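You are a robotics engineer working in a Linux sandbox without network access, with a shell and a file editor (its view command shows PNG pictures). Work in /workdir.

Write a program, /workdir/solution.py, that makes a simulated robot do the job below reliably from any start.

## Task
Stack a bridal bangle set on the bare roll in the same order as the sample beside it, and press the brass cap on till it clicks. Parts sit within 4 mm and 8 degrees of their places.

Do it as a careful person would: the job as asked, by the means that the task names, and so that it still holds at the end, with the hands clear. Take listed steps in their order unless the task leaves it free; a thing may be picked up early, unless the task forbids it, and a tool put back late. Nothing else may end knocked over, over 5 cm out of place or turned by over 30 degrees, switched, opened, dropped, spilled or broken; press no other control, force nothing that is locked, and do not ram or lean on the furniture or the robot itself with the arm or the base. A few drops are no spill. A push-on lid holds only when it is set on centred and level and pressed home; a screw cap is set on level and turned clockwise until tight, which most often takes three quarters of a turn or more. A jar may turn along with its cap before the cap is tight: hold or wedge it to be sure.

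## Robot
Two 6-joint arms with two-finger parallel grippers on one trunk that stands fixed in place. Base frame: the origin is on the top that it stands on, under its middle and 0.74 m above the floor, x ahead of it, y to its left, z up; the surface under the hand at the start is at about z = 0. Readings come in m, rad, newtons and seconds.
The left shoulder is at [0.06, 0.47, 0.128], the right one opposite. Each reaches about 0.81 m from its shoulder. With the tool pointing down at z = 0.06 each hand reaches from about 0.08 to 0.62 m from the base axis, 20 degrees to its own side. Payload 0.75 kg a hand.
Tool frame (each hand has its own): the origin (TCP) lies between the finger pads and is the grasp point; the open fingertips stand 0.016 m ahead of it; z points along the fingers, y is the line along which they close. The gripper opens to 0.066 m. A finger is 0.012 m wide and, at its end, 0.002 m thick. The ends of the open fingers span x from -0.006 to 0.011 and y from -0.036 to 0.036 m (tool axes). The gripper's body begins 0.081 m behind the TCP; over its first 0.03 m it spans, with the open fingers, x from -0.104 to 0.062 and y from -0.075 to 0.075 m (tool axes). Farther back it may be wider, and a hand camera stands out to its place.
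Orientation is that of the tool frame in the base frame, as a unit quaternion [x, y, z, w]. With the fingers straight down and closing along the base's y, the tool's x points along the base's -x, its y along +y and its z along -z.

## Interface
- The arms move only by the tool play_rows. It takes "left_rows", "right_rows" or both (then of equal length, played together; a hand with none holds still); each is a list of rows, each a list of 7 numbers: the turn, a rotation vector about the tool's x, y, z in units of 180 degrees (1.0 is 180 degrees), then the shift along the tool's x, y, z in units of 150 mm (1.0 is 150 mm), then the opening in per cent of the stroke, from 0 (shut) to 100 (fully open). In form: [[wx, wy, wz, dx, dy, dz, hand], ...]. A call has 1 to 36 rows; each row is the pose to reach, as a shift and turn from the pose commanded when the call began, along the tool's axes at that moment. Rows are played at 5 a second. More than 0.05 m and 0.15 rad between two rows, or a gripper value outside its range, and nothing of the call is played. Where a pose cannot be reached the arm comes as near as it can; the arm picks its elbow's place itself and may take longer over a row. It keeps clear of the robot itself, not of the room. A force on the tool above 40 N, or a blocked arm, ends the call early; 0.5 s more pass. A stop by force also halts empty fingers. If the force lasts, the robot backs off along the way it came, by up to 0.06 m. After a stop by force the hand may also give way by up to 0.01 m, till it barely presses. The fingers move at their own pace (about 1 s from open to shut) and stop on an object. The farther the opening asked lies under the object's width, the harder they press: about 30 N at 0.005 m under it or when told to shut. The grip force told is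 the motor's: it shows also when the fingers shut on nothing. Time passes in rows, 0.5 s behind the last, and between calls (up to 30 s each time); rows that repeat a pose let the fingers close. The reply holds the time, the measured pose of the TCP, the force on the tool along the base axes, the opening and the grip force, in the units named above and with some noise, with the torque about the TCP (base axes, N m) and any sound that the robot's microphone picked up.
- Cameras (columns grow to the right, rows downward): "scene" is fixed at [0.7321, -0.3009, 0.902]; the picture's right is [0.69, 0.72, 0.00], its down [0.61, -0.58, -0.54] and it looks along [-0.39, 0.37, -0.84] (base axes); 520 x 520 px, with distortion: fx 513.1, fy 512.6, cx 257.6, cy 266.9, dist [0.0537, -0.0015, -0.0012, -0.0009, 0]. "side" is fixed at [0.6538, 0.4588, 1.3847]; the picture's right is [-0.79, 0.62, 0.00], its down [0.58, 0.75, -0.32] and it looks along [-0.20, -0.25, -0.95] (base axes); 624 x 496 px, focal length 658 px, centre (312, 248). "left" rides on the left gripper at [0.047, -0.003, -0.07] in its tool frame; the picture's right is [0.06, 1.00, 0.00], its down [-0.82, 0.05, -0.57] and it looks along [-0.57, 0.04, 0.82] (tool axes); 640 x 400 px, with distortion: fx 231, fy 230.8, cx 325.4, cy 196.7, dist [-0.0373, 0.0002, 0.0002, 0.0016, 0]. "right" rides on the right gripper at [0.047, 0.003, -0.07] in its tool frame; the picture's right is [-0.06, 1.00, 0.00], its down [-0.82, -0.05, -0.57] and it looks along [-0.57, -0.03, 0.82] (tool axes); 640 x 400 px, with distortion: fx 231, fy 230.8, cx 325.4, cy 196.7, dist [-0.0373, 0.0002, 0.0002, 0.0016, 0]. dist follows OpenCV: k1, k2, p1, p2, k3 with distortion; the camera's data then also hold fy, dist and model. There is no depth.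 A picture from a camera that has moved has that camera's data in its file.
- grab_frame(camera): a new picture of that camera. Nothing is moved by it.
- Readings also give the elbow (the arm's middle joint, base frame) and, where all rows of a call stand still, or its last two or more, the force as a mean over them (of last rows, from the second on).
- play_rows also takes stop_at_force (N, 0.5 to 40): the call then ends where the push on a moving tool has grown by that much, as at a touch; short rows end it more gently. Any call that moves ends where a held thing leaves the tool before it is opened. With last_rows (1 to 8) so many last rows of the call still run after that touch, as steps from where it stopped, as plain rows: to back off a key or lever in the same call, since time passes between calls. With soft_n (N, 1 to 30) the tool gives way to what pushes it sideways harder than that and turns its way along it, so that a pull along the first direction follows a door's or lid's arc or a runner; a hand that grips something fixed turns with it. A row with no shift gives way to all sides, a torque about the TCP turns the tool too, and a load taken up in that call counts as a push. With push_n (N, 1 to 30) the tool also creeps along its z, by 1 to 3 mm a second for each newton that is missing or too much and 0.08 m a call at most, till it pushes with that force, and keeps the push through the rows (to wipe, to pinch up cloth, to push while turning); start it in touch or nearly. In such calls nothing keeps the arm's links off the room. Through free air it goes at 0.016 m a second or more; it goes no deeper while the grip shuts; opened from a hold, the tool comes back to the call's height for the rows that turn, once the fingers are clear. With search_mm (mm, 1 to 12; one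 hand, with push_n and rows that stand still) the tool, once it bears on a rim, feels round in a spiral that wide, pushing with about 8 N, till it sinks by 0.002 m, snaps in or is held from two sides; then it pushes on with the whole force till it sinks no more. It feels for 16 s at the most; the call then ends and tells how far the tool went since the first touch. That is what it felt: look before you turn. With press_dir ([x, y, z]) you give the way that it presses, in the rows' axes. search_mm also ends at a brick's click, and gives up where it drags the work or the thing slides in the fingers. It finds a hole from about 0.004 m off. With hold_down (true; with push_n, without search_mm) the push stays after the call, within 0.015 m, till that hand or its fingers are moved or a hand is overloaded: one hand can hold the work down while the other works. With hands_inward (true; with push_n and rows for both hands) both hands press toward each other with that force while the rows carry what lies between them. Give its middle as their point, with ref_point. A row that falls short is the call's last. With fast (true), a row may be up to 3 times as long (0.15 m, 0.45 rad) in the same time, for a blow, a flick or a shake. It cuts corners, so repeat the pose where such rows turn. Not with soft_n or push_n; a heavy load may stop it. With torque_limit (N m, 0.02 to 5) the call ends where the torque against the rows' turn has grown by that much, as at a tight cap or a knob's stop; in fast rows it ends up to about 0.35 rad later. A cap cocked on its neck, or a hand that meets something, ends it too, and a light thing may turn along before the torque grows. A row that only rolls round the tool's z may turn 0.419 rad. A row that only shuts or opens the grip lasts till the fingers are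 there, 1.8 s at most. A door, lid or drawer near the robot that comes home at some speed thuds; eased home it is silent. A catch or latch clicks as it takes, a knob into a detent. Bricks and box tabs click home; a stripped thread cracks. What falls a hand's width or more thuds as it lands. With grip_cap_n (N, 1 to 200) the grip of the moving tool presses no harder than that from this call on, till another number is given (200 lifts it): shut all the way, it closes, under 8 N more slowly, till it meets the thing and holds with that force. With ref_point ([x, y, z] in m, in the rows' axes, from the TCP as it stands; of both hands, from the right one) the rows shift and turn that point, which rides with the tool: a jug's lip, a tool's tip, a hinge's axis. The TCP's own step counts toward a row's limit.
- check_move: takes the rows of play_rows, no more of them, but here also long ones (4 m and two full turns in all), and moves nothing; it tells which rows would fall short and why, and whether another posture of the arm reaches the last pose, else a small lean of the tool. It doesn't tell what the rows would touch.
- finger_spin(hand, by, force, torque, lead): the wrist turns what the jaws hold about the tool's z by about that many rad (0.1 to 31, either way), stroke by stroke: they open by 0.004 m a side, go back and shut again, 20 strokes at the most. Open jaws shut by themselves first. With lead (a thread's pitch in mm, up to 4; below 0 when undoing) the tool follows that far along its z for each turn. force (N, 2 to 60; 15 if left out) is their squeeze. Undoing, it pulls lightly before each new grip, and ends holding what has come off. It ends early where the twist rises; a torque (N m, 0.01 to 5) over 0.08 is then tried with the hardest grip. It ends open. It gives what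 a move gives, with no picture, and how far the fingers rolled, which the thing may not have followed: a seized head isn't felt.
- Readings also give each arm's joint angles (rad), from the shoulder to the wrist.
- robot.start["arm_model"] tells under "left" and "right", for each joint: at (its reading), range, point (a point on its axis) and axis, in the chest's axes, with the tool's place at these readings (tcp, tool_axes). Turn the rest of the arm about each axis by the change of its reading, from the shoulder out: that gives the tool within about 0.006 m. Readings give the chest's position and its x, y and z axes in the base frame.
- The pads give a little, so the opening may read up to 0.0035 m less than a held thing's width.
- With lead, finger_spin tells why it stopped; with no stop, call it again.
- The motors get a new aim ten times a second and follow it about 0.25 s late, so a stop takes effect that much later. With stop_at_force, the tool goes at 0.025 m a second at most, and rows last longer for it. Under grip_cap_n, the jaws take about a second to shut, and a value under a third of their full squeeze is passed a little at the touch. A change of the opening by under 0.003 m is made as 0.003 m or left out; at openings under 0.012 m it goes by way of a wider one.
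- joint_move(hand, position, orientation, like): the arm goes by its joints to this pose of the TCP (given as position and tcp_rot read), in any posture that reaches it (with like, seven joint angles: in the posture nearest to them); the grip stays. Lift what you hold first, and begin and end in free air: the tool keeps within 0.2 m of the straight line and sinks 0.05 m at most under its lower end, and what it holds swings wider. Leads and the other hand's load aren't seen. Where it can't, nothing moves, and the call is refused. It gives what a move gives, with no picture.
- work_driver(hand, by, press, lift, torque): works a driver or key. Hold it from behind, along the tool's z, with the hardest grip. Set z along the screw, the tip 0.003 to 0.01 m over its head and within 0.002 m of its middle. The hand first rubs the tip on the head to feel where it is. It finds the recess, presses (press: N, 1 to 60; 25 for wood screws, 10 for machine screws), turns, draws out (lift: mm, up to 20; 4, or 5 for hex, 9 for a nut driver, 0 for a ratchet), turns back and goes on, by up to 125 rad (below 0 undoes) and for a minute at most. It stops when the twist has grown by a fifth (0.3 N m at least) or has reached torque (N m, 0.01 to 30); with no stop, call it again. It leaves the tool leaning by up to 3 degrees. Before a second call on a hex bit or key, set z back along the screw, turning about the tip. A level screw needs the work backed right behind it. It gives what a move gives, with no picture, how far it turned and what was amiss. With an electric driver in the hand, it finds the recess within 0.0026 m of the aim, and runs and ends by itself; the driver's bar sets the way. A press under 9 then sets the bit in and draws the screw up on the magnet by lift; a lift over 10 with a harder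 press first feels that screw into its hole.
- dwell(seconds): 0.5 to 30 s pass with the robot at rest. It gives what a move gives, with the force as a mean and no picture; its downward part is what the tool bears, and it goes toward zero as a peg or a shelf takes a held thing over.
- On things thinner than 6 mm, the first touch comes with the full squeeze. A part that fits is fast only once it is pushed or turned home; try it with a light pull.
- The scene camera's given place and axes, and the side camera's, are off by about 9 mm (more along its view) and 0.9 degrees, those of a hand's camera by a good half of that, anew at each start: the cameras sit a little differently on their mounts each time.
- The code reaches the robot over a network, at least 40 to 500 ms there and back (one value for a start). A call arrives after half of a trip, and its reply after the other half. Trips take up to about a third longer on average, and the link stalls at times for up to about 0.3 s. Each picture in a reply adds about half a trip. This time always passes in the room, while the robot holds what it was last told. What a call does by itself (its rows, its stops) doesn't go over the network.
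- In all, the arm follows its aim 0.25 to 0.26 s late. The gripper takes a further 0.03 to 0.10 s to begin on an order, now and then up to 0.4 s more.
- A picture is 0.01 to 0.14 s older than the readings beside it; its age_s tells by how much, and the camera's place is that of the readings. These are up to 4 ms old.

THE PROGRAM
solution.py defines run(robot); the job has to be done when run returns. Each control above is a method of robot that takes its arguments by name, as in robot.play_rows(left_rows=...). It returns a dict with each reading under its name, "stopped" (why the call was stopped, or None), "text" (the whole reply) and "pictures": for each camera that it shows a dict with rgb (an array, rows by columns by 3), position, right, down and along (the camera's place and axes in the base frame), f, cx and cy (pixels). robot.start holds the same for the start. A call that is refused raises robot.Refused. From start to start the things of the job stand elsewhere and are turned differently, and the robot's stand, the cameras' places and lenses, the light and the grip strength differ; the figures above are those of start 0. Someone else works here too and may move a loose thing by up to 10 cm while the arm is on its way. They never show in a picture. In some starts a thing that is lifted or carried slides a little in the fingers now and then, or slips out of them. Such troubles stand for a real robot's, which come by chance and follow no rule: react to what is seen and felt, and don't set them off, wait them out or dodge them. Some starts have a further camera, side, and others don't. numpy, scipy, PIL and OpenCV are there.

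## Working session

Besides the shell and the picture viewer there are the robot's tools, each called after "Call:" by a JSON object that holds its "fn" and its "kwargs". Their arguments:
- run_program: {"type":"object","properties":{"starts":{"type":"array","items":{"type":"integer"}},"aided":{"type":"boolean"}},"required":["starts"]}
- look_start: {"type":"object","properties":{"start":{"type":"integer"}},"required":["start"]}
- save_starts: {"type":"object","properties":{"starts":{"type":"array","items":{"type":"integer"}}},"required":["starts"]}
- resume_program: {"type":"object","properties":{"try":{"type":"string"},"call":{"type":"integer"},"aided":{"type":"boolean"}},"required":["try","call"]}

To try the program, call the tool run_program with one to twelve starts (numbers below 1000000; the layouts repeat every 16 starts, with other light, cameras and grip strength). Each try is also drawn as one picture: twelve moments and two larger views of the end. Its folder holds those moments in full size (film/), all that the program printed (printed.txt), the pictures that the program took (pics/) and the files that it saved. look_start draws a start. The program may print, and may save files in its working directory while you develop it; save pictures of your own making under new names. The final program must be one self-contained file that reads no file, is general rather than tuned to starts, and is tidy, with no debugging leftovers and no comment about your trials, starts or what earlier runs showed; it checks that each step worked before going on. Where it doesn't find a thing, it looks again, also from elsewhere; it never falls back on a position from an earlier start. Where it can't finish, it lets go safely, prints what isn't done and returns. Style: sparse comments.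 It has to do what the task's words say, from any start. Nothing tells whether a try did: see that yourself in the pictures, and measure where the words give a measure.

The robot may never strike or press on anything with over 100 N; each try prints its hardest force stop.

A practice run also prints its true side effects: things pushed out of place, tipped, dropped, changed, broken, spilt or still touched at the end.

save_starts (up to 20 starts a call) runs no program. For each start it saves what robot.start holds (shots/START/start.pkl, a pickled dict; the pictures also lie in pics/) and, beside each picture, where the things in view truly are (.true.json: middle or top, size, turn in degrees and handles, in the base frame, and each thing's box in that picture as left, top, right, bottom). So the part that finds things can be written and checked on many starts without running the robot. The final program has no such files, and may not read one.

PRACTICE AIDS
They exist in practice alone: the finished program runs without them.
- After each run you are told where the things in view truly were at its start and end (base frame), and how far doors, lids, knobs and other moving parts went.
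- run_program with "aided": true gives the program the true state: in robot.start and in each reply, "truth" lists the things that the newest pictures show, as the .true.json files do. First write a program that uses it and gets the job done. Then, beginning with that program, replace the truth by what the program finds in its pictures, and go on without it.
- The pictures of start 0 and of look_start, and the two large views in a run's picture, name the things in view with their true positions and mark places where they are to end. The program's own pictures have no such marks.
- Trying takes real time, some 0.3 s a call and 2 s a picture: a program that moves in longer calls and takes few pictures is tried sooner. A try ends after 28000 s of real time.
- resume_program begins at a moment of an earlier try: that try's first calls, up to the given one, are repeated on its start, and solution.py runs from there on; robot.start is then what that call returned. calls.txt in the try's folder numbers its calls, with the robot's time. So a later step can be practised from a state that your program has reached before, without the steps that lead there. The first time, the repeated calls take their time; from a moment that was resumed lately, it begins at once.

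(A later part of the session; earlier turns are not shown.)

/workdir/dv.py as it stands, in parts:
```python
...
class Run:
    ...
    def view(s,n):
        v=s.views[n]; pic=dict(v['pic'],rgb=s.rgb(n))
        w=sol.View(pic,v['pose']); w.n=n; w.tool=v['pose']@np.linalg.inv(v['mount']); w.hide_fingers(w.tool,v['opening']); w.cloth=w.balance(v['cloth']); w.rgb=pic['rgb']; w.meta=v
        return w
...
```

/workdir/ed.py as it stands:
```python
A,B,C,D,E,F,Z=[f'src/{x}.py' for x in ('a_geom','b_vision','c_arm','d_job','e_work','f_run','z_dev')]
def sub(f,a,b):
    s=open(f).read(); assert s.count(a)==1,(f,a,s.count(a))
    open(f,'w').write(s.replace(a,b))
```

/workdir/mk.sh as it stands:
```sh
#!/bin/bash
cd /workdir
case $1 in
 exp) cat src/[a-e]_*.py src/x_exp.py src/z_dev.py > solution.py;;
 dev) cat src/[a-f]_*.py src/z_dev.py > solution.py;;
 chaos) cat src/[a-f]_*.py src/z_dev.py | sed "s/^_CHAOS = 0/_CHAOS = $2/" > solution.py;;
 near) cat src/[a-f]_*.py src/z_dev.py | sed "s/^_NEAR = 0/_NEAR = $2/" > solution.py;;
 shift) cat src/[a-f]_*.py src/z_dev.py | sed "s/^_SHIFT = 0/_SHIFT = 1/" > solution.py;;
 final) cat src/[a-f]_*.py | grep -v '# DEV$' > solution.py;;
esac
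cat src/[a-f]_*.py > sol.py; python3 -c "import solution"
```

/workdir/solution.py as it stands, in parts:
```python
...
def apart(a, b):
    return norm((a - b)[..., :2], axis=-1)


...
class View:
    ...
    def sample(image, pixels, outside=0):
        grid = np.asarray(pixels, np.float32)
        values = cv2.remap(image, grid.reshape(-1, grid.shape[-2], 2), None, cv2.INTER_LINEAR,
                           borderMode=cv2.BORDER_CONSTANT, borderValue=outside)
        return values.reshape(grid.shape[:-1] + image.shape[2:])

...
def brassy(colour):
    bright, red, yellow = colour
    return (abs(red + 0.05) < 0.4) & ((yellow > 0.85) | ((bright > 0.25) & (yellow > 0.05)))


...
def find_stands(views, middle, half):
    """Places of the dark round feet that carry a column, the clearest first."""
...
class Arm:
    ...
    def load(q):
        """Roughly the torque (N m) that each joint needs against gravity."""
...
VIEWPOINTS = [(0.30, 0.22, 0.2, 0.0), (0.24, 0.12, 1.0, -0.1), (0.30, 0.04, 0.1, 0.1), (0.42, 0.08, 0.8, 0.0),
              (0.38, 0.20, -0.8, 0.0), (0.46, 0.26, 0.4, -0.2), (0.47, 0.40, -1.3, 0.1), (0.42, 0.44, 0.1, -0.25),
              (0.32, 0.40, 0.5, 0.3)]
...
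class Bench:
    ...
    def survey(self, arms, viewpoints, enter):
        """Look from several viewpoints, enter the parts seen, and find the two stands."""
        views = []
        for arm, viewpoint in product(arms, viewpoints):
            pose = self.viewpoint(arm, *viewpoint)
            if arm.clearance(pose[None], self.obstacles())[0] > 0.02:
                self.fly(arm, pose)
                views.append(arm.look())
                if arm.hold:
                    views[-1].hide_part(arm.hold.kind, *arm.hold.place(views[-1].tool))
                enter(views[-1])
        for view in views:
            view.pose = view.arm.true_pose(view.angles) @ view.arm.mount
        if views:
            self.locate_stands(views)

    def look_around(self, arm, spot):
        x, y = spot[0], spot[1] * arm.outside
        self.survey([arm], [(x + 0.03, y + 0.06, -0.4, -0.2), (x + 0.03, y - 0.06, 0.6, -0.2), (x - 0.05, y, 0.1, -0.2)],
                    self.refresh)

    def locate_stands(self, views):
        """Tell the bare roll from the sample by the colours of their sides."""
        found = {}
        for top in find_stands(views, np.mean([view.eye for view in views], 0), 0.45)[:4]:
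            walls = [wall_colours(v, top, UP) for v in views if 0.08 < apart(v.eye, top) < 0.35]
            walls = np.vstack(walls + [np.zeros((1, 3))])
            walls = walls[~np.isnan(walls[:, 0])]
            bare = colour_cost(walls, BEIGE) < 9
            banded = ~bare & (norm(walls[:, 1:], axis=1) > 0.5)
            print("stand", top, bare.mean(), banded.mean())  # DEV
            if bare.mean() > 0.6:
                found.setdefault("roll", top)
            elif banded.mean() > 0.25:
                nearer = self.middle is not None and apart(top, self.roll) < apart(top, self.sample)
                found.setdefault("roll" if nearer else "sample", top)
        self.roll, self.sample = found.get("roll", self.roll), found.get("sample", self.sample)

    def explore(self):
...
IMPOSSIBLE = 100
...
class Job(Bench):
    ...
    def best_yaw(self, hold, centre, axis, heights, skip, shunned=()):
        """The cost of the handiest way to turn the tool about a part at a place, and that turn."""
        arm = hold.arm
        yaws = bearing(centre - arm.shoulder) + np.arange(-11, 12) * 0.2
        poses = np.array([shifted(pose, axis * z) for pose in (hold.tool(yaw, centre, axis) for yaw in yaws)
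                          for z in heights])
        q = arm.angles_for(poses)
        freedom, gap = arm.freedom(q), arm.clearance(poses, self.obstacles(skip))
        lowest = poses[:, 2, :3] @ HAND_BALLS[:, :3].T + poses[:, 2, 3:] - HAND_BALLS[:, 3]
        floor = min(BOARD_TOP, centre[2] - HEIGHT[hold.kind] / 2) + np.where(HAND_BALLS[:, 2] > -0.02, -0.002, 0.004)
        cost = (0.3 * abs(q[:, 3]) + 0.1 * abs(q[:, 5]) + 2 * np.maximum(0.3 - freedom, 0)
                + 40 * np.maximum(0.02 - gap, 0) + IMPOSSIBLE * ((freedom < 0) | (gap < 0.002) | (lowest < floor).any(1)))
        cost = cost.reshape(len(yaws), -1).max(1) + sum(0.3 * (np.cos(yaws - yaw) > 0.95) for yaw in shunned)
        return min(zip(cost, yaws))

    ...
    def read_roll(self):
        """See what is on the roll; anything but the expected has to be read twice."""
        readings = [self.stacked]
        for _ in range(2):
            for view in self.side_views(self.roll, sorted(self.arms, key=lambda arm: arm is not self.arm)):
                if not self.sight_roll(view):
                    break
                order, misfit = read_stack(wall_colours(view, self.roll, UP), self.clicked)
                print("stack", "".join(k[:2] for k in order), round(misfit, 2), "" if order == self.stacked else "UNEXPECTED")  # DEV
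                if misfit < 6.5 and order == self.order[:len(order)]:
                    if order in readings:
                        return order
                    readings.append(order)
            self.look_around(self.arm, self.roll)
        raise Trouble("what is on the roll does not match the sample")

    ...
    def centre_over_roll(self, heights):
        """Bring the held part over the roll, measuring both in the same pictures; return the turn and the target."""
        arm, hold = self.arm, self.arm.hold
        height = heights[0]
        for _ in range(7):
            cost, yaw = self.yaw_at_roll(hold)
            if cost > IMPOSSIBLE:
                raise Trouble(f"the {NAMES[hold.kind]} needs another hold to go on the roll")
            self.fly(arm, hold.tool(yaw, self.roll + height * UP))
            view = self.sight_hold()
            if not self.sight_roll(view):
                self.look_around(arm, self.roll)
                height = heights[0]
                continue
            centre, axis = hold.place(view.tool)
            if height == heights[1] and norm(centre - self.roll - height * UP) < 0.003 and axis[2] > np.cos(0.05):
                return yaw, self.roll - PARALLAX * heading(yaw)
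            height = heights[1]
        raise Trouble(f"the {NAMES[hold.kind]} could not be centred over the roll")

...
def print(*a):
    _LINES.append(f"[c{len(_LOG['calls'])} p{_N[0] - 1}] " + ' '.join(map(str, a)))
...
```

View /workdir/v/o.png

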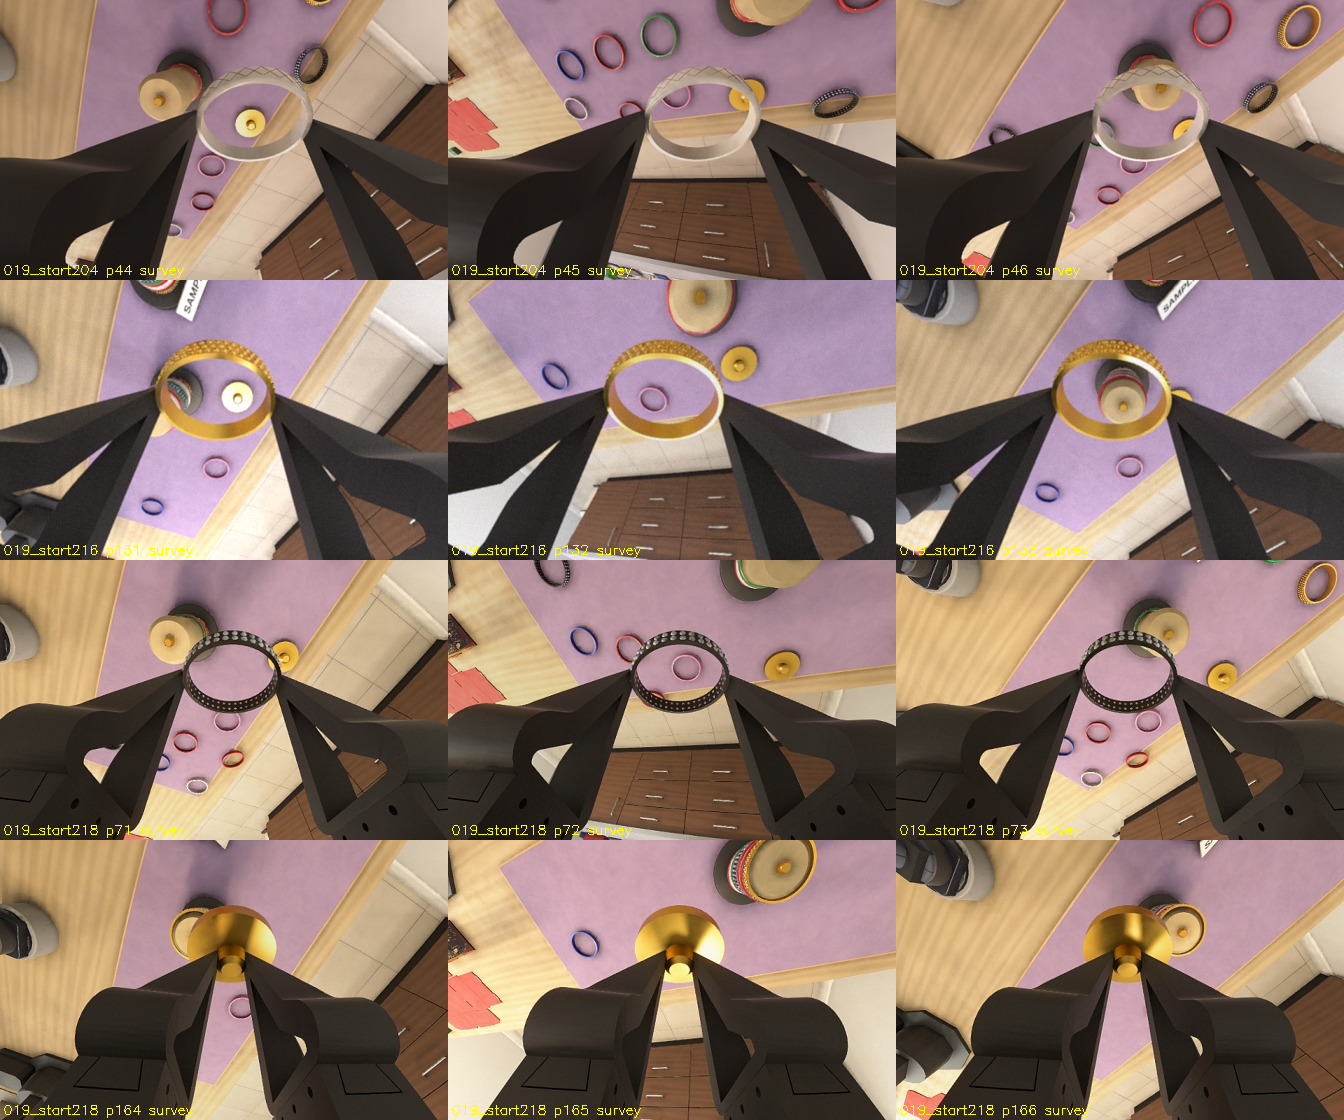

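```bash
cd /workdir && python3 - <<'E'
from ed import *
sub(D,'''        """Look from several viewpoints, enter the parts seen, and find the two stands."""''','''        """Look from several viewpoints, enter the parts seen, and return the places of the stands seen."""''')
sub(D,'''        if views:
            self.locate_stands(views)
''','''        return self.locate_stands(views) if views else []
''')
sub(D,'''        self.survey([arm], [(x + 0.03, y + 0.06, -0.4, -0.2), (x + 0.03, y - 0.06, 0.6, -0.2), (x - 0.05, y, 0.1, -0.2)],
                    self.refresh)
''','''        viewpoints = [(x + 0.03, y + 0.06, -0.4, -0.2), (x + 0.03, y - 0.06, 0.6, -0.2), (x - 0.05, y, 0.1, -0.2)]
        return self.survey([arm], viewpoints, self.refresh)

    def seek_roll(self, arm):
        """The roll has moved: take the clearest stand nearby that is not the sample."""
        for top in self.look_around(arm, self.roll):
            if apart(top, self.roll) < 0.13 and apart(top, self.sample) > 0.08:
                self.roll = top
                return
        self.survey([arm], VIEWPOINTS, self.refresh)
''')
sub(D,'''        found = {}
        for top in find_stands(views, np.mean([view.eye for view in views], 0), 0.45)[:4]:
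''','''        found, tops = {}, find_stands(views, np.mean([view.eye for view in views], 0), 0.45)[:4]
        for top in tops:
''')
sub(D,'''        self.roll, self.sample = found.get("roll", self.roll), found.get("sample", self.sample)
''','''        if self.middle is not None:
            # These places are rough, so they replace closely measured ones only where a stand has moved.
            found = {name: top for name, top in found.items() if apart(top, getattr(self, name)) > 0.02}
        self.roll, self.sample = found.get("roll", self.roll), found.get("sample", self.sample)
        return tops
''')
sub(E,"            self.look_around(self.arm, self.roll)\n","            self.seek_roll(self.arm)\n")
sub(E,"                self.look_around(arm, self.roll)\n","                self.seek_roll(arm)\n")
E
./mk.sh final; awk 'length>120{print FILENAME": "FNR": "length": "$0}' solution.py; python3 -m pyflakes solution.py 2>&1 | head; grep -n "print(" solution.py; wc solution.py
python3 - <<'E'
import ast,re
s=open('/workdir/solution.py').read(); t=ast.parse(s)
names=set()
for n in ast.walk(t):
    if isinstance(n,(ast.FunctionDef,ast.ClassDef)): names.add(n.name)
    elif isinstance(n,ast.alias): names.add(n.asname or n.name)
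    elif isinstance(n,ast.Name) and isinstance(n.ctx,ast.Store): names.add(n.id)
    elif isinstance(n,ast.Attribute) and isinstance(n.ctx,ast.Store): names.add(n.attr)
print('unused',[n for n in names if len(re.findall(r'\b'+n+r'\b',s))<2])
for f in ast.walk(t):
    if isinstance(f,ast.FunctionDef):
        st={n.id for n in ast.walk(f) if isinstance(n,ast.Name) and isinstance(n.ctx,ast.Store)}|{a.arg for a in f.args.args}
        ld={n.id for n in ast.walk(f) if isinstance(n,ast.Name) and isinstance(n.ctx,ast.Load)}
        if st-ld-{'_','self'}: print(f.name,st-ld)
E
```

```text
solution.py: 487: 124:             disc += np.nan_to_num(brassy(inner) * np.minimum(norm(inner - outer, axis=0) / 0.35, 1), nan=0.35) / len(angles)
solution.py: 1165: 122:                 + 40 * np.maximum(0.02 - gap, 0) + IMPOSSIBLE * ((freedom < 0) | (gap < 0.002) | (lowest < floor).any(1)))
python3.13: No module named pyflakes
1424:            print(f"Trying again: {trouble}.")
1454:        print("Done: the bangles match the sample, and the cap clicked home.")
1456:        print(f"Not done: {trouble}. Still to go on the roll: {job.undone()}.")
1462:            print(f"Could not clear the hands: {trouble}.")
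 1462  8416 70144 solution.py
unused []
```

```bash
cd /workdir && python3 - <<'E'
from ed import *
sub(B,'''            disc += np.nan_to_num(brassy(inner) * np.minimum(norm(inner - outer, axis=0) / 0.35, 1), nan=0.35) / len(angles)
''','''            filled = brassy(inner) * np.minimum(norm(inner - outer, axis=0) / 0.35, 1)
            disc += np.nan_to_num(filled, nan=0.35) / len(angles)
''')
sub(E,'''        cost = (0.3 * abs(q[:, 3]) + 0.1 * abs(q[:, 5]) + 2 * np.maximum(0.3 - freedom, 0)
                + 40 * np.maximum(0.02 - gap, 0) + IMPOSSIBLE * ((freedom < 0) | (gap < 0.002) | (lowest < floor).any(1)))
''','''        blocked = (freedom < 0) | (gap < 0.002) | (lowest < floor).any(1)
        cost = (0.3 * abs(q[:, 3]) + 0.1 * abs(q[:, 5]) + 2 * np.maximum(0.3 - freedom, 0)
                + 40 * np.maximum(0.02 - gap, 0) + IMPOSSIBLE * blocked)
''')
E
./mk.sh final; awk 'length>120' solution.py; grep -c "DEV\|_LOG\|truth\|open(" solution.py; grep -n "def seek_roll" solution.py; md5sum solution.py; cp solution.py final_020.py
```

```text
0
1068:    def seek_roll(self, arm):
7b531f06a8c24b36b739579157c29d78  solution.py
```

Call:
{"fn": "run_program", "kwargs": {"starts": [220,221,222,223,224,225,226,227,228,229,230,231]}}

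```text
start 220: the program ran to its end; ended at 755 s after 336 calls; force stops 0; side effects: none; picture: runs/020_start220/film.png
truly, at the start (base frame, m): bare bangle roll middle [0.338, 0.101, 0.078], turned -156.0 degrees; beaded gold bangle middle [0.271, -0.02, 0.015], turned 165.0 degrees; red bangle middle [0.44, 0.403, 0.013], turned -163.0 degrees; carved white bangle middle [0.437, -0.289, 0.014], turned 88.0 degrees; red bangle middle [0.357, 0.223, 0.013], turned 89.0 degrees; green bangle middle [0.353, -0.037, 0.013], turned 89.0 degrees; studded black bangle middle [0.518, 0.222, 0.014], turned -60.0 degrees; studded black bangle middle [0.218, -0.188, 0.014], turned -115.0 degrees; green bangle middle [0.359, 0.321, 0.013], turned 89.0 degrees; red bangle middle [0.351, -0.135, 0.013], turned 89.0 degrees; carved white bangle middle [0.361, 0.419, 0.014], turned 89.0 degrees; red bangle middle [0.477, -0.15, 0.013], turned -14.0 degrees; beaded gold bangle middle [0.457, 0.319, 0.015], turned 89.0 degrees; brass roll cap middle [0.476, 0.086, 0.021], turned -67.0 degrees; sample bangle set middle [0.241, 0.255, 0.085], turned 89.0 degrees; purple work board middle [0.343, 0.093, 0.005], turned 89.0 degrees
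truly, at the end (base frame, m): bare bangle roll middle [0.338, 0.101, 0.078], turned -156.0 degrees; beaded gold bangle middle [0.338, 0.102, 0.029], turned 167.0 degrees; red bangle middle [0.338, 0.101, 0.039], turned 179.0 degrees; carved white bangle middle [0.337, 0.101, 0.109], turned 24.0 degrees; red bangle middle [0.338, 0.1, 0.057], turned 73.0 degrees; green bangle middle [0.337, 0.102, 0.065], turned 97.0 degrees; studded black bangle middle [0.337, 0.102, 0.073], turned -105.0 degrees; studded black bangle middle [0.338, 0.103, 0.083], turned -114.0 degrees; green bangle middle [0.337, 0.103, 0.092], turned 40.0 degrees; red bangle middle [0.337, 0.101, 0.1], turned 101.0 degrees; carved white bangle middle [0.339, 0.102, 0.048], turned 46.0 degrees; red bangle middle [0.338, 0.101, 0.118], turned -22.0 degrees; beaded gold bangle middle [0.338, 0.102, 0.128], turned 57.0 degrees; brass roll cap middle [0.338, 0.101, 0.15], turned -79.0 degrees; boxed cuff middle [0.235, -0.645, 0.034], turned 180.0 degrees; sample bangle set middle [0.241, 0.255, 0.085], turned 89.0 degrees
Done: the bangles match the sample, and the cap clicked home.

start 221: the program ran to its end; ended at 779 s after 347 calls; force stops 0; side effects: none; picture: runs/020_start221/film.png
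truly, at the start (base frame, m): bare bangle roll middle [0.312, 0.097, 0.078], turned 67.0 degrees; beaded gold bangle middle [0.257, -0.011, 0.015], turned 87.0 degrees; red bangle middle [0.501, 0.482, 0.013], turned 48.0 degrees; carved white bangle middle [0.515, -0.205, 0.011], turned -169.0 degrees; red bangle middle [0.361, 0.236, 0.013], turned 174.0 degrees; green bangle middle [0.358, -0.03, 0.013], turned 175.0 degrees; studded black bangle middle [0.453, 0.194, 0.014], turned -45.0 degrees; studded black bangle middle [0.275, -0.091, 0.014], turned -178.0 degrees; green bangle middle [0.372, 0.342, 0.013], turned 87.0 degrees; red bangle middle [0.35, -0.114, 0.013], turned 87.0 degrees; carved white bangle middle [0.352, 0.475, 0.014], turned 118.0 degrees; red bangle middle [0.515, -0.103, 0.012], turned -84.0 degrees; beaded gold bangle middle [0.527, 0.344, 0.015], turned -103.0 degrees; brass roll cap middle [0.522, 0.091, 0.02], turned -84.0 degrees; sample bangle set middle [0.252, 0.28, 0.085], turned 87.0 degrees; purple work board middle [0.349, 0.115, 0.005], turned 87.0 degrees
truly, at the end (base frame, m): bare bangle roll middle [0.312, 0.097, 0.078], turned 67.0 degrees; beaded gold bangle middle [0.313, 0.098, 0.128], turned 123.0 degrees; red bangle middle [0.311, 0.097, 0.039], turned -5.0 degrees; carved white bangle middle [0.313, 0.096, 0.109], turned -121.0 degrees; red bangle middle [0.312, 0.097, 0.057], turned 154.0 degrees; green bangle middle [0.312, 0.098, 0.065], turned 177.0 degrees; studded black bangle middle [0.312, 0.097, 0.073], turned -66.0 degrees; studded black bangle middle [0.312, 0.097, 0.083], turned -177.0 degrees; green bangle middle [0.313, 0.097, 0.092], turned 31.0 degrees; red bangle middle [0.312, 0.097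, 0.1], turned 95.0 degrees; carved white bangle middle [0.312, 0.097, 0.048], turned 61.0 degrees; red bangle middle [0.312, 0.097, 0.118], turned -33.0 degrees; beaded gold bangle middle [0.312, 0.098, 0.029], turned -144.0 degrees; brass roll cap middle [0.312, 0.097, 0.15], turned -112.0 degrees; sample bangle set middle [0.252, 0.28, 0.085], turned 87.0 degrees; boxed cuff middle [0.235, -0.645, 0.034], turned 180.0 degrees
Trying again: the red bangle is not where it was.
Done: the bangles match the sample, and the cap clicked home.

start 222: the program ran to its end; ended at 764 s after 345 calls; force stops 0; side effects: none; picture: runs/020_start222/film.png
truly, at the start (base frame, m): bare bangle roll middle [0.317, 0.083, 0.078], turned 90.0 degrees; beaded gold bangle middle [0.26, -0.073, 0.015], turned 50.0 degrees; red bangle middle [0.462, 0.438, 0.013], turned 120.0 degrees; carved white bangle middle [0.496, -0.254, 0.014], turned -63.0 degrees; red bangle middle [0.359, 0.213, 0.013], turned 90.0 degrees; green bangle middle [0.362, -0.022, 0.013], turned 173.0 degrees; studded black bangle middle [0.455, 0.17, 0.014], turned 85.0 degrees; studded black bangle middle [0.241, -0.186, 0.014], turned 15.0 degrees; green bangle middle [0.359, 0.311, 0.013], turned 90.0 degrees; red bangle middle [0.39, -0.15, 0.013], turned -169.0 degrees; carved white bangle middle [0.359, 0.409, 0.014], turned 90.0 degrees; red bangle middle [0.501, -0.16, 0.013], turned 93.0 degrees; beaded gold bangle middle [0.498, 0.325, 0.015], turned -49.0 degrees; brass roll cap middle [0.503, 0.068, 0.021], turned 118.0 degrees; sample bangle set middle [0.242, 0.243, 0.085], turned 90.0 degrees; purple work board middle [0.347, 0.083, 0.005], turned 90.0 degrees
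truly, at the end (base frame, m): bare bangle roll middle [0.317, 0.083, 0.078], turned 90.0 degrees; beaded gold bangle middle [0.317, 0.083, 0.029], turned 65.0 degrees; red bangle middle [0.318, 0.082, 0.039], turned 70.0 degrees; carved white bangle middle [0.318, 0.083, 0.109], turned -48.0 degrees; red bangle middle [0.317, 0.084, 0.057], turned 63.0 degrees; green bangle middle [0.318, 0.083, 0.092], turned -177.0 degrees; studded black bangle middle [0.318, 0.083, 0.074], turned 67.0 degrees; studded black bangle middle [0.318, 0.083, 0.084], turned -22.0 degrees; green bangle middle [0.317, 0.084, 0.065], turned 40.0 degrees; red bangle middle [0.318, 0.083, 0.118], turned -151.0 degrees; carved white bangle middle [0.317, 0.082, 0.048], turned 46.0 degrees; red bangle middle [0.318, 0.083, 0.1], turned 112.0 degrees; beaded gold bangle middle [0.318, 0.083, 0.128], turned -87.0 degrees; brass roll cap middle [0.317, 0.083, 0.15], turned 103.0 degrees; boxed cuff middle [0.235, -0.545, 0.034], turned 180.0 degrees; boxed cuff middle [0.235, -0.64, 0.034], turned 180.0 degrees
Trying again: the red bangle is not where it was.
Done: the bangles match the sample, and the cap clicked home.

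start 223: the program ran to its end; ended at 707 s after 328 calls; force stops 0; side effects: none; picture: runs/020_start223/film.png
truly, at the start (base frame, m): bare bangle roll middle [0.31, 0.024, 0.078], turned 88.0 degrees; beaded gold bangle middle [0.226, -0.1, 0.015], turned 0.0 degrees; red bangle middle [0.501, 0.427, 0.012], turned 0.0 degrees; carved white bangle middle [0.478, -0.325, 0.014], turned 64.0 degrees; red bangle middle [0.356, 0.166, 0.013], turned -167.0 degrees; green bangle middle [0.328, -0.084, 0.013], turned 125.0 degrees; studded black bangle middle [0.498, 0.128, 0.014], turned 114.0 degrees; studded black bangle middle [0.236, -0.223, 0.014], turned 132.0 degrees; green bangle middle [0.358, 0.251, 0.013], turned 88.0 degrees; red bangle middle [0.346, -0.205, 0.013], turned 88.0 degrees; carved white bangle middle [0.351, 0.429, 0.014], turned 135.0 degrees; red bangle middle [0.479, -0.23, 0.013], turned 74.0 degrees; beaded gold bangle middle [0.453, 0.222, 0.015], turned 5.0 degrees; brass roll cap middle [0.464, 0.039, 0.021], turned -107.0 degrees; sample bangle set middle [0.24, 0.186, 0.085], turned 88.0 degrees; blue bangle middle [0.344, -0.303, 0.013], turned 88.0 degrees
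truly, at the end (base frame, m): bare bangle roll middle [0.31, 0.024, 0.078], turned 88.0 degrees; beaded gold bangle middle [0.311, 0.023, 0.029], turned -4.0 degrees; red bangle middle [0.309, 0.025, 0.1], turned -114.0 degrees; carved white bangle middle [0.311, 0.024, 0.048], turned 110.0 degrees; red bangle middle [0.309, 0.025, 0.118], turned -79.0 degrees; green bangle middle [0.311, 0.024, 0.065], turned 144.0 degrees; studded black bangle middle [0.31, 0.024, 0.074], turned 103.0 degrees; studded black bangle middle [0.311, 0.024, 0.084], turned 140.0 degrees; green bangle middle [0.31, 0.025, 0.092], turned 133.0 degrees; red bangle middle [0.31, 0.024, 0.057], turned 110.0 degrees; carved white bangle middle [0.31, 0.024, 0.109], turned 84.0 degrees; red bangle middle [0.311, 0.025, 0.039], turned 109.0 degrees; beaded gold bangle middle [0.31, 0.024, 0.128], turned -23.0 degrees; brass roll cap middle [0.31, 0.024, 0.15], turned -120.0 degrees; blue bangle middle [0.344, -0.303, 0.013], turned 88.0 degrees; boxed cuff middle [0.235, -0.695, 0.034], turned 180.0 degrees
Done: the bangles match the sample, and the cap clicked home.

start 224: the program ran to its end; ended at 934 s after 376 calls; force stops 0; side effects: none; picture: runs/020_start224/film.png
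truly, at the start (base frame, m): bare bangle roll middle [0.335, 0.148, 0.078], turned 90.0 degrees; beaded gold bangle middle [0.279, 0.018, 0.015], turned 90.0 degrees; red bangle middle [0.532, 0.494, 0.013], turned 98.0 degrees; carved white bangle middle [0.497, -0.181, 0.014], turned 125.0 degrees; red bangle middle [0.377, 0.278, 0.013], turned 90.0 degrees; green bangle middle [0.354, 0.003, 0.013], turned 175.0 degrees; studded black bangle middle [0.496, 0.273, 0.014], turned 3.0 degrees; studded black bangle middle [0.279, -0.08, 0.014], turned 90.0 degrees; green bangle middle [0.377, 0.376, 0.013], turned 90.0 degrees; red bangle middle [0.377, -0.08, 0.013], turned 90.0 degrees; carved white bangle middle [0.377, 0.493, 0.014], turned -61.0 degrees; red bangle middle [0.459, -0.069, 0.013], turned -164.0 degrees; beaded gold bangle middle [0.515, 0.385, 0.015], turned -13.0 degrees; brass roll cap middle [0.45, 0.185, 0.021], turned -95.0 degrees; sample bangle set middle [0.26, 0.308, 0.085], turned 90.0 degrees; blue bangle middle [0.377, -0.178, 0.013], turned 90.0 degrees
truly, at the end (base frame, m): bare bangle roll middle [0.335, 0.148, 0.078], turned 90.0 degrees; beaded gold bangle middle [0.336, 0.148, 0.128], turned 106.0 degrees; red bangle middle [0.335, 0.149, 0.039], turned 46.0 degrees; carved white bangle middle [0.336, 0.148, 0.109], turned 172.0 degrees; red bangle middle [0.336, 0.148, 0.057], turned 73.0 degrees; green bangle middle [0.336, 0.148, 0.065], turned 173.0 degrees; studded black bangle middle [0.336, 0.148, 0.083], turned 2.0 degrees; studded black bangle middle [0.336, 0.148, 0.073], turned 109.0 degrees; green bangle middle [0.336, 0.148, 0.092], turned 25.0 degrees; red bangle middle [0.336, 0.148, 0.1], turned 91.0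 degrees; carved white bangle middle [0.334, 0.148, 0.048], turned -116.0 degrees; red bangle middle [0.336, 0.148, 0.118], turned -159.0 degrees; beaded gold bangle middle [0.334, 0.148, 0.029], turned -51.0 degrees; brass roll cap middle [0.335, 0.148, 0.15], turned -132.0 degrees; sample bangle set middle [0.26, 0.308, 0.085], turned 90.0 degrees; boxed cuff middle [0.235, -0.595, 0.034], turned 180.0 degrees
Trying again: the white bangle could not be centred over the roll.
Done: the bangles match the sample, and the cap clicked home.

start 225: the program ran to its end; ended at 736 s after 341 calls; force stops 0; side effects: none; picture: runs/020_start225/film.png
truly, at the start (base frame, m): bare bangle roll middle [0.316, 0.024, 0.078], turned 168.0 degrees; beaded gold bangle middle [0.259, -0.088, 0.015], turned 88.0 degrees; red bangle middle [0.535, 0.368, 0.012], turned -2.0 degrees; carved white bangle middle [0.491, -0.291, 0.014], turned -47.0 degrees; red bangle middle [0.365, 0.169, 0.013], turned 88.0 degrees; green bangle middle [0.357, -0.091, 0.013], turned 88.0 degrees; studded black bangle middle [0.466, 0.128, 0.014], turned -87.0 degrees; studded black bangle middle [0.256, -0.186, 0.014], turned 88.0 degrees; green bangle middle [0.368, 0.267, 0.013], turned 88.0 degrees; red bangle middle [0.364, -0.192, 0.013], turned 167.0 degrees; carved white bangle middle [0.407, 0.461, 0.013], turned -42.0 degrees; red bangle middle [0.452, -0.192, 0.013], turned 88.0 degrees; beaded gold bangle middle [0.531, 0.287, 0.014], turned 165.0 degrees; brass roll cap middle [0.479, 0.04, 0.021], turned -7.0 degrees; sample bangle set middle [0.249, 0.202, 0.085], turned 88.0 degrees; purple work board middle [0.349, 0.039, 0.005], turned 88.0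 degrees
truly, at the end (base frame, m): bare bangle roll middle [0.316, 0.024, 0.078], turned 168.0 degrees; beaded gold bangle middle [0.316, 0.023, 0.029], turned 111.0 degrees; red bangle middle [0.315, 0.024, 0.057], turned -50.0 degrees; carved white bangle middle [0.318, 0.025, 0.109], turned -7.0 degrees; red bangle middle [0.315, 0.024, 0.118], turned 62.0 degrees; green bangle middle [0.317, 0.024, 0.065], turned 99.0 degrees; studded black bangle middle [0.317, 0.025, 0.073], turned -107.0 degrees; studded black bangle middle [0.317, 0.024, 0.083], turned 95.0 degrees; green bangle middle [0.317, 0.025, 0.092], turned 27.0 degrees; red bangle middle [0.316, 0.024, 0.039], turned -149.0 degrees; carved white bangle middle [0.316, 0.023, 0.048], turned 175.0 degrees; red bangle middle [0.317, 0.024, 0.1], turned 153.0 degrees; beaded gold bangle middle [0.315, 0.024, 0.128], turned 115.0 degrees; brass roll cap middle [0.316, 0.024, 0.15], turned -20.0 degrees; boxed cuff middle [0.235, -0.645, 0.034], turned 180.0 degrees; blue bangle middle [0.351, -0.287, 0.013], turned 88.0 degrees
Trying again: the red bangle is not where it was.
Done: the bangles match the sample, and the cap clicked home.

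start 226: the program ran to its end; ended at 681 s after 326 calls; force stops 0; side effects: none; picture: runs/020_start226/film.png
truly, at the start (base frame, m): bare bangle roll middle [0.32, -0.023, 0.078], turned 89.0 degrees; beaded gold bangle middle [0.27, -0.114, 0.015], turned -88.0 degrees; red bangle middle [0.53, 0.309, 0.013], turned -102.0 degrees; carved white bangle middle [0.511, -0.378, 0.014], turned -131.0 degrees; red bangle middle [0.365, 0.106, 0.013], turned 89.0 degrees; green bangle middle [0.359, -0.154, 0.013], turned 89.0 degrees; studded black bangle middle [0.532, 0.067, 0.012], turned -114.0 degrees; studded black bangle middle [0.277, -0.332, 0.014], turned -82.0 degrees; green bangle middle [0.361, 0.229, 0.013], turned 70.0 degrees; red bangle middle [0.357, -0.252, 0.013], turned 89.0 degrees; carved white bangle middle [0.368, 0.335, 0.014], turned 36.0 degrees; red bangle middle [0.513, -0.257, 0.013], turned -42.0 degrees; beaded gold bangle middle [0.509, 0.223, 0.015], turned -95.0 degrees; brass roll cap middle [0.442, -0.058, 0.021], turned 168.0 degrees; sample bangle set middle [0.249, 0.139, 0.085], turned 89.0 degrees; purple work board middle [0.35, -0.024, 0.005], turned 89.0 degrees
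truly, at the end (base frame, m): bare bangle roll middle [0.32, -0.023, 0.078], turned 89.0 degrees; beaded gold bangle middle [0.32, -0.023, 0.128], turned -147.0 degrees; red bangle middle [0.32, -0.023, 0.039], turned -158.0 degrees; carved white bangle middle [0.32, -0.024, 0.048], turned -83.0 degrees; red bangle middle [0.32, -0.023, 0.118], turned 68.0 degrees; green bangle middle [0.32, -0.023, 0.065], turned 111.0 degrees; studded black bangle middle [0.32, -0.023, 0.073], turned -160.0 degrees; studded black bangle middle [0.319, -0.023, 0.083], turned -159.0 degrees; green bangle middle [0.32, -0.022, 0.092], turned 14.0 degrees; red bangle middle [0.32, -0.024, 0.1], turned 114.0 degrees; carved white bangle middle [0.319, -0.023, 0.109], turned -1.0 degrees; red bangle middle [0.319, -0.023, 0.057], turned -6.0 degrees; beaded gold bangle middle [0.32, -0.023, 0.029], turned -107.0 degrees; brass roll cap middle [0.32, -0.023, 0.15], turned -145.0 degrees; blue bangle middle [0.355, -0.35, 0.013], turned 89.0 degrees; boxed cuff middle [0.235, -0.695, 0.034], turned 180.0 degrees
Done: the bangles match the sample, and the cap clicked home.

start 227: the program ran to its end; ended at 810 s after 336 calls; force stops 0; side effects: none; picture: runs/020_start227/film.png
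truly, at the start (base frame, m): bare bangle roll middle [0.31, 0.118, 0.078], turned 90.0 degrees; beaded gold bangle middle [0.227, -0.024, 0.015], turned -65.0 degrees; red bangle middle [0.435, 0.425, 0.013], turned 143.0 degrees; carved white bangle middle [0.492, -0.29, 0.013], turned 36.0 degrees; red bangle middle [0.352, 0.248, 0.013], turned 90.0 degrees; green bangle middle [0.361, -0.008, 0.013], turned -95.0 degrees; studded black bangle middle [0.439, 0.229, 0.014], turned 87.0 degrees; studded black bangle middle [0.254, -0.11, 0.014], turned 90.0 degrees; green bangle middle [0.369, 0.328, 0.013], turned 80.0 degrees; red bangle middle [0.352, -0.11, 0.013], turned 90.0 degrees; carved white bangle middle [0.368, 0.529, 0.014], turned -20.0 degrees; red bangle middle [0.45, -0.11, 0.013], turned 90.0 degrees; beaded gold bangle middle [0.473, 0.335, 0.015], turned -169.0 degrees; brass roll cap middle [0.412, 0.103, 0.021], turned -90.0 degrees; sample bangle set middle [0.235, 0.278, 0.085], turned 90.0 degrees; blue bangle middle [0.352, -0.208, 0.013], turned 90.0 degrees
truly, at the end (base frame, m): bare bangle roll middle [0.31, 0.118, 0.078], turned 90.0 degrees; beaded gold bangle middle [0.309, 0.118, 0.128], turned -49.0 degrees; red bangle middle [0.309, 0.118, 0.039], turned 98.0 degrees; carved white bangle middle [0.31, 0.117, 0.109], turned 143.0 degrees; red bangle middle [0.311, 0.119, 0.057], turned 74.0 degrees; green bangle middle [0.31, 0.118, 0.065], turned -92.0 degrees; studded black bangle middle [0.31, 0.118, 0.073], turned 65.0 degrees; studded black bangle middle [0.31, 0.119, 0.083], turned 107.0 degrees; green bangle middle [0.309, 0.119, 0.092], turned 49.0 degrees; red bangle middle [0.309, 0.117, 0.1], turned 100.0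 degrees; carved white bangle middle [0.31, 0.119, 0.048], turned -85.0 degrees; red bangle middle [0.31, 0.117, 0.118], turned 80.0 degrees; beaded gold bangle middle [0.31, 0.117, 0.029], turned 150.0 degrees; brass roll cap middle [0.31, 0.118, 0.15], turned -7.0 degrees; boxed cuff middle [0.235, -0.545, 0.034], turned 180.0 degrees; sample bangle set middle [0.235, 0.278, 0.085], turned 90.0 degrees
Done: the bangles match the sample, and the cap clicked home.

start 228: the program ran to its end; ended at 633 s after 314 calls; force stops 0; side effects: none; picture: runs/020_start228/film.png
truly, at the start (base frame, m): bare bangle roll middle [0.315, 0.029, 0.078], turned 85.0 degrees; beaded gold bangle middle [0.221, -0.073, 0.015], turned 158.0 degrees; red bangle middle [0.441, 0.418, 0.013], turned 101.0 degrees; carved white bangle middle [0.5, -0.328, 0.012], turned 117.0 degrees; red bangle middle [0.345, 0.186, 0.013], turned 89.0 degrees; green bangle middle [0.34, -0.074, 0.013], turned 89.0 degrees; studded black bangle middle [0.444, 0.224, 0.014], turned -160.0 degrees; studded black bangle middle [0.249, -0.2, 0.014], turned -169.0 degrees; green bangle middle [0.347, 0.284, 0.013], turned 89.0 degrees; red bangle middle [0.331, -0.18, 0.013], turned -89.0 degrees; carved white bangle middle [0.349, 0.382, 0.014], turned 89.0 degrees; red bangle middle [0.472, -0.159, 0.013], turned 169.0 degrees; beaded gold bangle middle [0.51, 0.312, 0.014], turned -161.0 degrees; brass roll cap middle [0.46, 0.003, 0.021], turned -91.0 degrees; sample bangle set middle [0.229, 0.219, 0.085], turned 89.0 degrees; pink bangle middle [0.438, -0.076, 0.013], turned 89.0 degrees
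truly, at the end (base frame, m): bare bangle roll middle [0.315, 0.029, 0.078], turned 85.0 degrees; beaded gold bangle middle [0.314, 0.029, 0.029], turned 171.0 degrees; red bangle middle [0.315, 0.03, 0.039], turned 47.0 degrees; carved white bangle middle [0.316, 0.03, 0.109], turned 174.0 degrees; red bangle middle [0.316, 0.029, 0.118], turned 63.0 degrees; green bangle middle [0.316, 0.028, 0.065], turned 108.0 degrees; studded black bangle middle [0.315, 0.03, 0.073], turned 173.0 degrees; studded black bangle middle [0.316, 0.029, 0.083], turned -172.0 degrees; green bangle middle [0.315, 0.029, 0.092], turned 27.0 degrees; red bangle middle [0.314, 0.028, 0.057], turned -85.0 degrees; carved white bangle middle [0.315, 0.029, 0.048], turned 45.0 degrees; red bangle middle [0.315, 0.028, 0.1], turned -176.0 degrees; beaded gold bangle middle [0.315, 0.03, 0.128], turned 146.0 degrees; brass roll cap middle [0.315, 0.029, 0.15], turned -102.0 degrees; boxed cuff middle [0.235, -0.645, 0.034], turned 180.0 degrees; blue bangle middle [0.335, -0.27, 0.013], turned 89.0 degrees
Done: the bangles match the sample, and the cap clicked home.

start 229: the program ran to its end; ended at 841 s after 364 calls; force stops 0; side effects: none; picture: runs/020_start229/film.png
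truly, at the start (base frame, m): bare bangle roll middle [0.315, 0.108, 0.078], turned 90.0 degrees; beaded gold bangle middle [0.238, -0.055, 0.015], turned -115.0 degrees; red bangle middle [0.506, 0.421, 0.013], turned -33.0 degrees; carved white bangle middle [0.504, -0.209, 0.014], turned 111.0 degrees; red bangle middle [0.357, 0.238, 0.013], turned 90.0 degrees; green bangle middle [0.357, -0.022, 0.013], turned 90.0 degrees; studded black bangle middle [0.482, 0.204, 0.014], turned 162.0 degrees; studded black bangle middle [0.252, -0.174, 0.014], turned 107.0 degrees; green bangle middle [0.362, 0.365, 0.013], turned 86.0 degrees; red bangle middle [0.357, -0.12, 0.013], turned 90.0 degrees; carved white bangle middle [0.344, 0.455, 0.014], turned -135.0 degrees; red bangle middle [0.441, -0.106, 0.013], turned -75.0 degrees; beaded gold bangle middle [0.486, 0.316, 0.015], turned 56.0 degrees; brass roll cap middle [0.506, 0.091, 0.021], turned 17.0 degrees; sample bangle set middle [0.24, 0.269, 0.085], turned 90.0 degrees; purple work board middle [0.345, 0.108, 0.005], turned 90.0 degrees
truly, at the end (base frame, m): bare bangle roll middle [0.315, 0.109, 0.078], turned 90.0 degrees; beaded gold bangle middle [0.314, 0.109, 0.128], turned -102.0 degrees; red bangle middle [0.316, 0.108, 0.039], turned -79.0 degrees; carved white bangle middle [0.314, 0.108, 0.109], turned 173.0 degrees; red bangle middle [0.315, 0.109, 0.057], turned 31.0 degrees; green bangle middle [0.315, 0.11, 0.065], turned 94.0 degrees; studded black bangle middle [0.314, 0.109, 0.073], turned 140.0 degrees; studded black bangle middle [0.314, 0.108, 0.083], turned 148.0 degrees; green bangle middle [0.314, 0.109, 0.092], turned 49.0 degrees; red bangle middle [0.315, 0.107,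 0.1], turned -163.0 degrees; carved white bangle middle [0.315, 0.109, 0.048], turned -176.0 degrees; red bangle middle [0.314, 0.108, 0.118], turned -91.0 degrees; beaded gold bangle middle [0.315, 0.108, 0.029], turned 22.0 degrees; brass roll cap middle [0.315, 0.109, 0.15], turned 3.0 degrees; boxed cuff middle [0.235, -0.545, 0.034], turned 180.0 degrees; sample bangle set middle [0.24, 0.269, 0.085], turned 90.0 degrees
Trying again: the red bangle slipped out of the fingers.
Done: the bangles match the sample, and the cap clicked home.

start 230: the program ran to its end; ended at 771 s after 329 calls; force stops 0; side effects: none; picture: runs/020_start230/film.png
truly, at the start (base frame, m): bare bangle roll middle [0.322, 0.071, 0.078], turned 74.0 degrees; beaded gold bangle middle [0.272, -0.033, 0.015], turned 81.0 degrees; red bangle middle [0.475, 0.465, 0.013], turned -78.0 degrees; carved white bangle middle [0.456, -0.359, 0.014], turned 54.0 degrees; red bangle middle [0.366, 0.176, 0.013], turned -4.0 degrees; green bangle middle [0.361, -0.072, 0.013], turned 88.0 degrees; studded black bangle middle [0.51, 0.153, 0.014], turned -82.0 degrees; studded black bangle middle [0.259, -0.166, 0.014], turned 88.0 degrees; green bangle middle [0.375, 0.286, 0.013], turned 88.0 degrees; red bangle middle [0.357, -0.17, 0.013], turned 88.0 degrees; carved white bangle middle [0.366, 0.383, 0.014], turned -99.0 degrees; red bangle middle [0.455, -0.173, 0.013], turned 88.0 degrees; beaded gold bangle middle [0.497, 0.308, 0.015], turned -64.0 degrees; brass roll cap middle [0.459, 0.055, 0.021], turned -92.0 degrees; sample bangle set middle [0.256, 0.223, 0.085], turned 88.0 degrees; purple work board middle [0.354, 0.059, 0.005], turned 88.0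 degrees
truly, at the end (base frame, m): bare bangle roll middle [0.322, 0.071, 0.078], turned 73.0 degrees; beaded gold bangle middle [0.321, 0.07, 0.128], turned 17.0 degrees; red bangle middle [0.322, 0.071, 0.039], turned -140.0 degrees; carved white bangle middle [0.322, 0.071, 0.109], turned 99.0 degrees; red bangle middle [0.322, 0.072, 0.057], turned -17.0 degrees; green bangle middle [0.322, 0.072, 0.092], turned 91.0 degrees; studded black bangle middle [0.323, 0.071, 0.074], turned -106.0 degrees; studded black bangle middle [0.323, 0.072, 0.084], turned 103.0 degrees; green bangle middle [0.323, 0.072, 0.065], turned 39.0 degrees; red bangle middle [0.322, 0.071, 0.118], turned 103.0 degrees; carved white bangle middle [0.323, 0.071, 0.048], turned -161.0 degrees; red bangle middle [0.322, 0.072, 0.1], turned 112.0 degrees; beaded gold bangle middle [0.323, 0.072, 0.029], turned -103.0 degrees; brass roll cap middle [0.322, 0.071, 0.15], turned -103.0 degrees; boxed cuff middle [0.235, -0.645, 0.034], turned 180.0 degrees; blue bangle middle [0.353, -0.267, 0.013], turned 88.0 degrees
Done: the bangles match the sample, and the cap clicked home.

start 231: the program ran to its end; ended at 677 s after 329 calls; force stops 0; side effects: none; picture: runs/020_start231/film.png
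truly, at the start (base frame, m): bare bangle roll middle [0.321, -0.028, 0.078], turned -42.0 degrees; beaded gold bangle middle [0.264, -0.143, 0.015], turned 94.0 degrees; red bangle middle [0.505, 0.289, 0.01], turned 99.0 degrees; carved white bangle middle [0.531, -0.322, 0.014], turned 19.0 degrees; red bangle middle [0.394, 0.115, 0.013], turned -33.0 degrees; green bangle middle [0.362, -0.136, 0.013], turned 94.0 degrees; studded black bangle middle [0.5, 0.141, 0.014], turned -174.0 degrees; studded black bangle middle [0.271, -0.241, 0.014], turned 94.0 degrees; green bangle middle [0.359, 0.257, 0.013], turned -177.0 degrees; red bangle middle [0.368, -0.234, 0.013], turned 94.0 degrees; carved white bangle middle [0.355, 0.407, 0.014], turned 151.0 degrees; red bangle middle [0.466, -0.228, 0.013], turned 94.0 degrees; beaded gold bangle middle [0.435, 0.227, 0.015], turned 94.0 degrees; brass roll cap middle [0.516, 0.032, 0.019], turned 71.0 degrees; sample bangle set middle [0.226, 0.145, 0.085], turned 94.0 degrees; purple work board middle [0.341, -0.008, 0.005], turned 94.0 degrees
truly, at the end (base frame, m): bare bangle roll middle [0.321, -0.028, 0.078], turned -42.0 degrees; beaded gold bangle middle [0.322, -0.028, 0.128], turned 130.0 degrees; red bangle middle [0.321, -0.027, 0.039], turned 46.0 degrees; carved white bangle middle [0.322, -0.028, 0.048], turned 59.0 degrees; red bangle middle [0.321, -0.027, 0.057], turned -48.0 degrees; green bangle middle [0.321, -0.027, 0.092], turned 111.0 degrees; studded black bangle middle [0.322, -0.028, 0.073], turned 160.0 degrees; studded black bangle middle [0.321, -0.028, 0.083], turned 116.0 degrees; green bangle middle [0.321, -0.028, 0.065], turned 157.0 degrees; red bangle middle [0.322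, -0.027, 0.118], turned 115.0 degrees; carved white bangle middle [0.323, -0.028, 0.109], turned 101.0 degrees; red bangle middle [0.322, -0.027, 0.1], turned 122.0 degrees; beaded gold bangle middle [0.322, -0.028, 0.029], turned 53.0 degrees; brass roll cap middle [0.321, -0.028, 0.15], turned 40.0 degrees; blue bangle middle [0.375, -0.332, 0.013], turned 94.0 degrees; boxed cuff middle [0.235, -0.645, 0.034], turned 180.0 degrees
Done: the bangles match the sample, and the cap clicked home.
```

```bash
cd /workdir && md5sum solution.py && ls runs/020_start224 && python3 - <<'E'
import glob,json,numpy as np
fs=sorted([f for f in glob.glob('runs/020_start224/pics/*.json') if 'true' not in f],key=lambda f:int(f.split('/')[-1].split('_')[0]))
P=[np.array(json.load(open(f))['position']) for f in fs]
for i in range(1,len(fs)):
    if np.linalg.norm(P[i]-P[i-1])<0.012: print(fs[i].split('/')[-1],P[i],((P[i]-P[i-1])*1e3).round(1))
E
```

```text
7b531f06a8c24b36b739579157c29d78  solution.py
calls.txt
film
film.png
pics
printed.txt
solution.py
012_right.json [ 0.2575 -0.3834  0.2859] [-0.2 -0.4  0.1]
020_left.json [0.2571 0.3815 0.2856] [-0.4 -0.4  0.1]
171_left.json [0.2897 0.1821 0.2074] [ 3.8 -4.4  2.7]
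307_right.json [0.2944 0.0626 0.1783] [ 0.3 -0.2  0.7]
309_right.json [0.2945 0.0626 0.1788] [0.1 0.  0.5]
311_right.json [0.2945 0.0629 0.1752] [ 0.   0.3 -3.6]
314_right.json [0.2952 0.0622 0.1765] [ 0.7 -0.7  1.3]
316_right.json [0.2951 0.0618 0.1783] [-0.1 -0.4  1.8]
413_left.json [0.2861 0.1864 0.2411] [ -0.7   1.1 -11.3]
```

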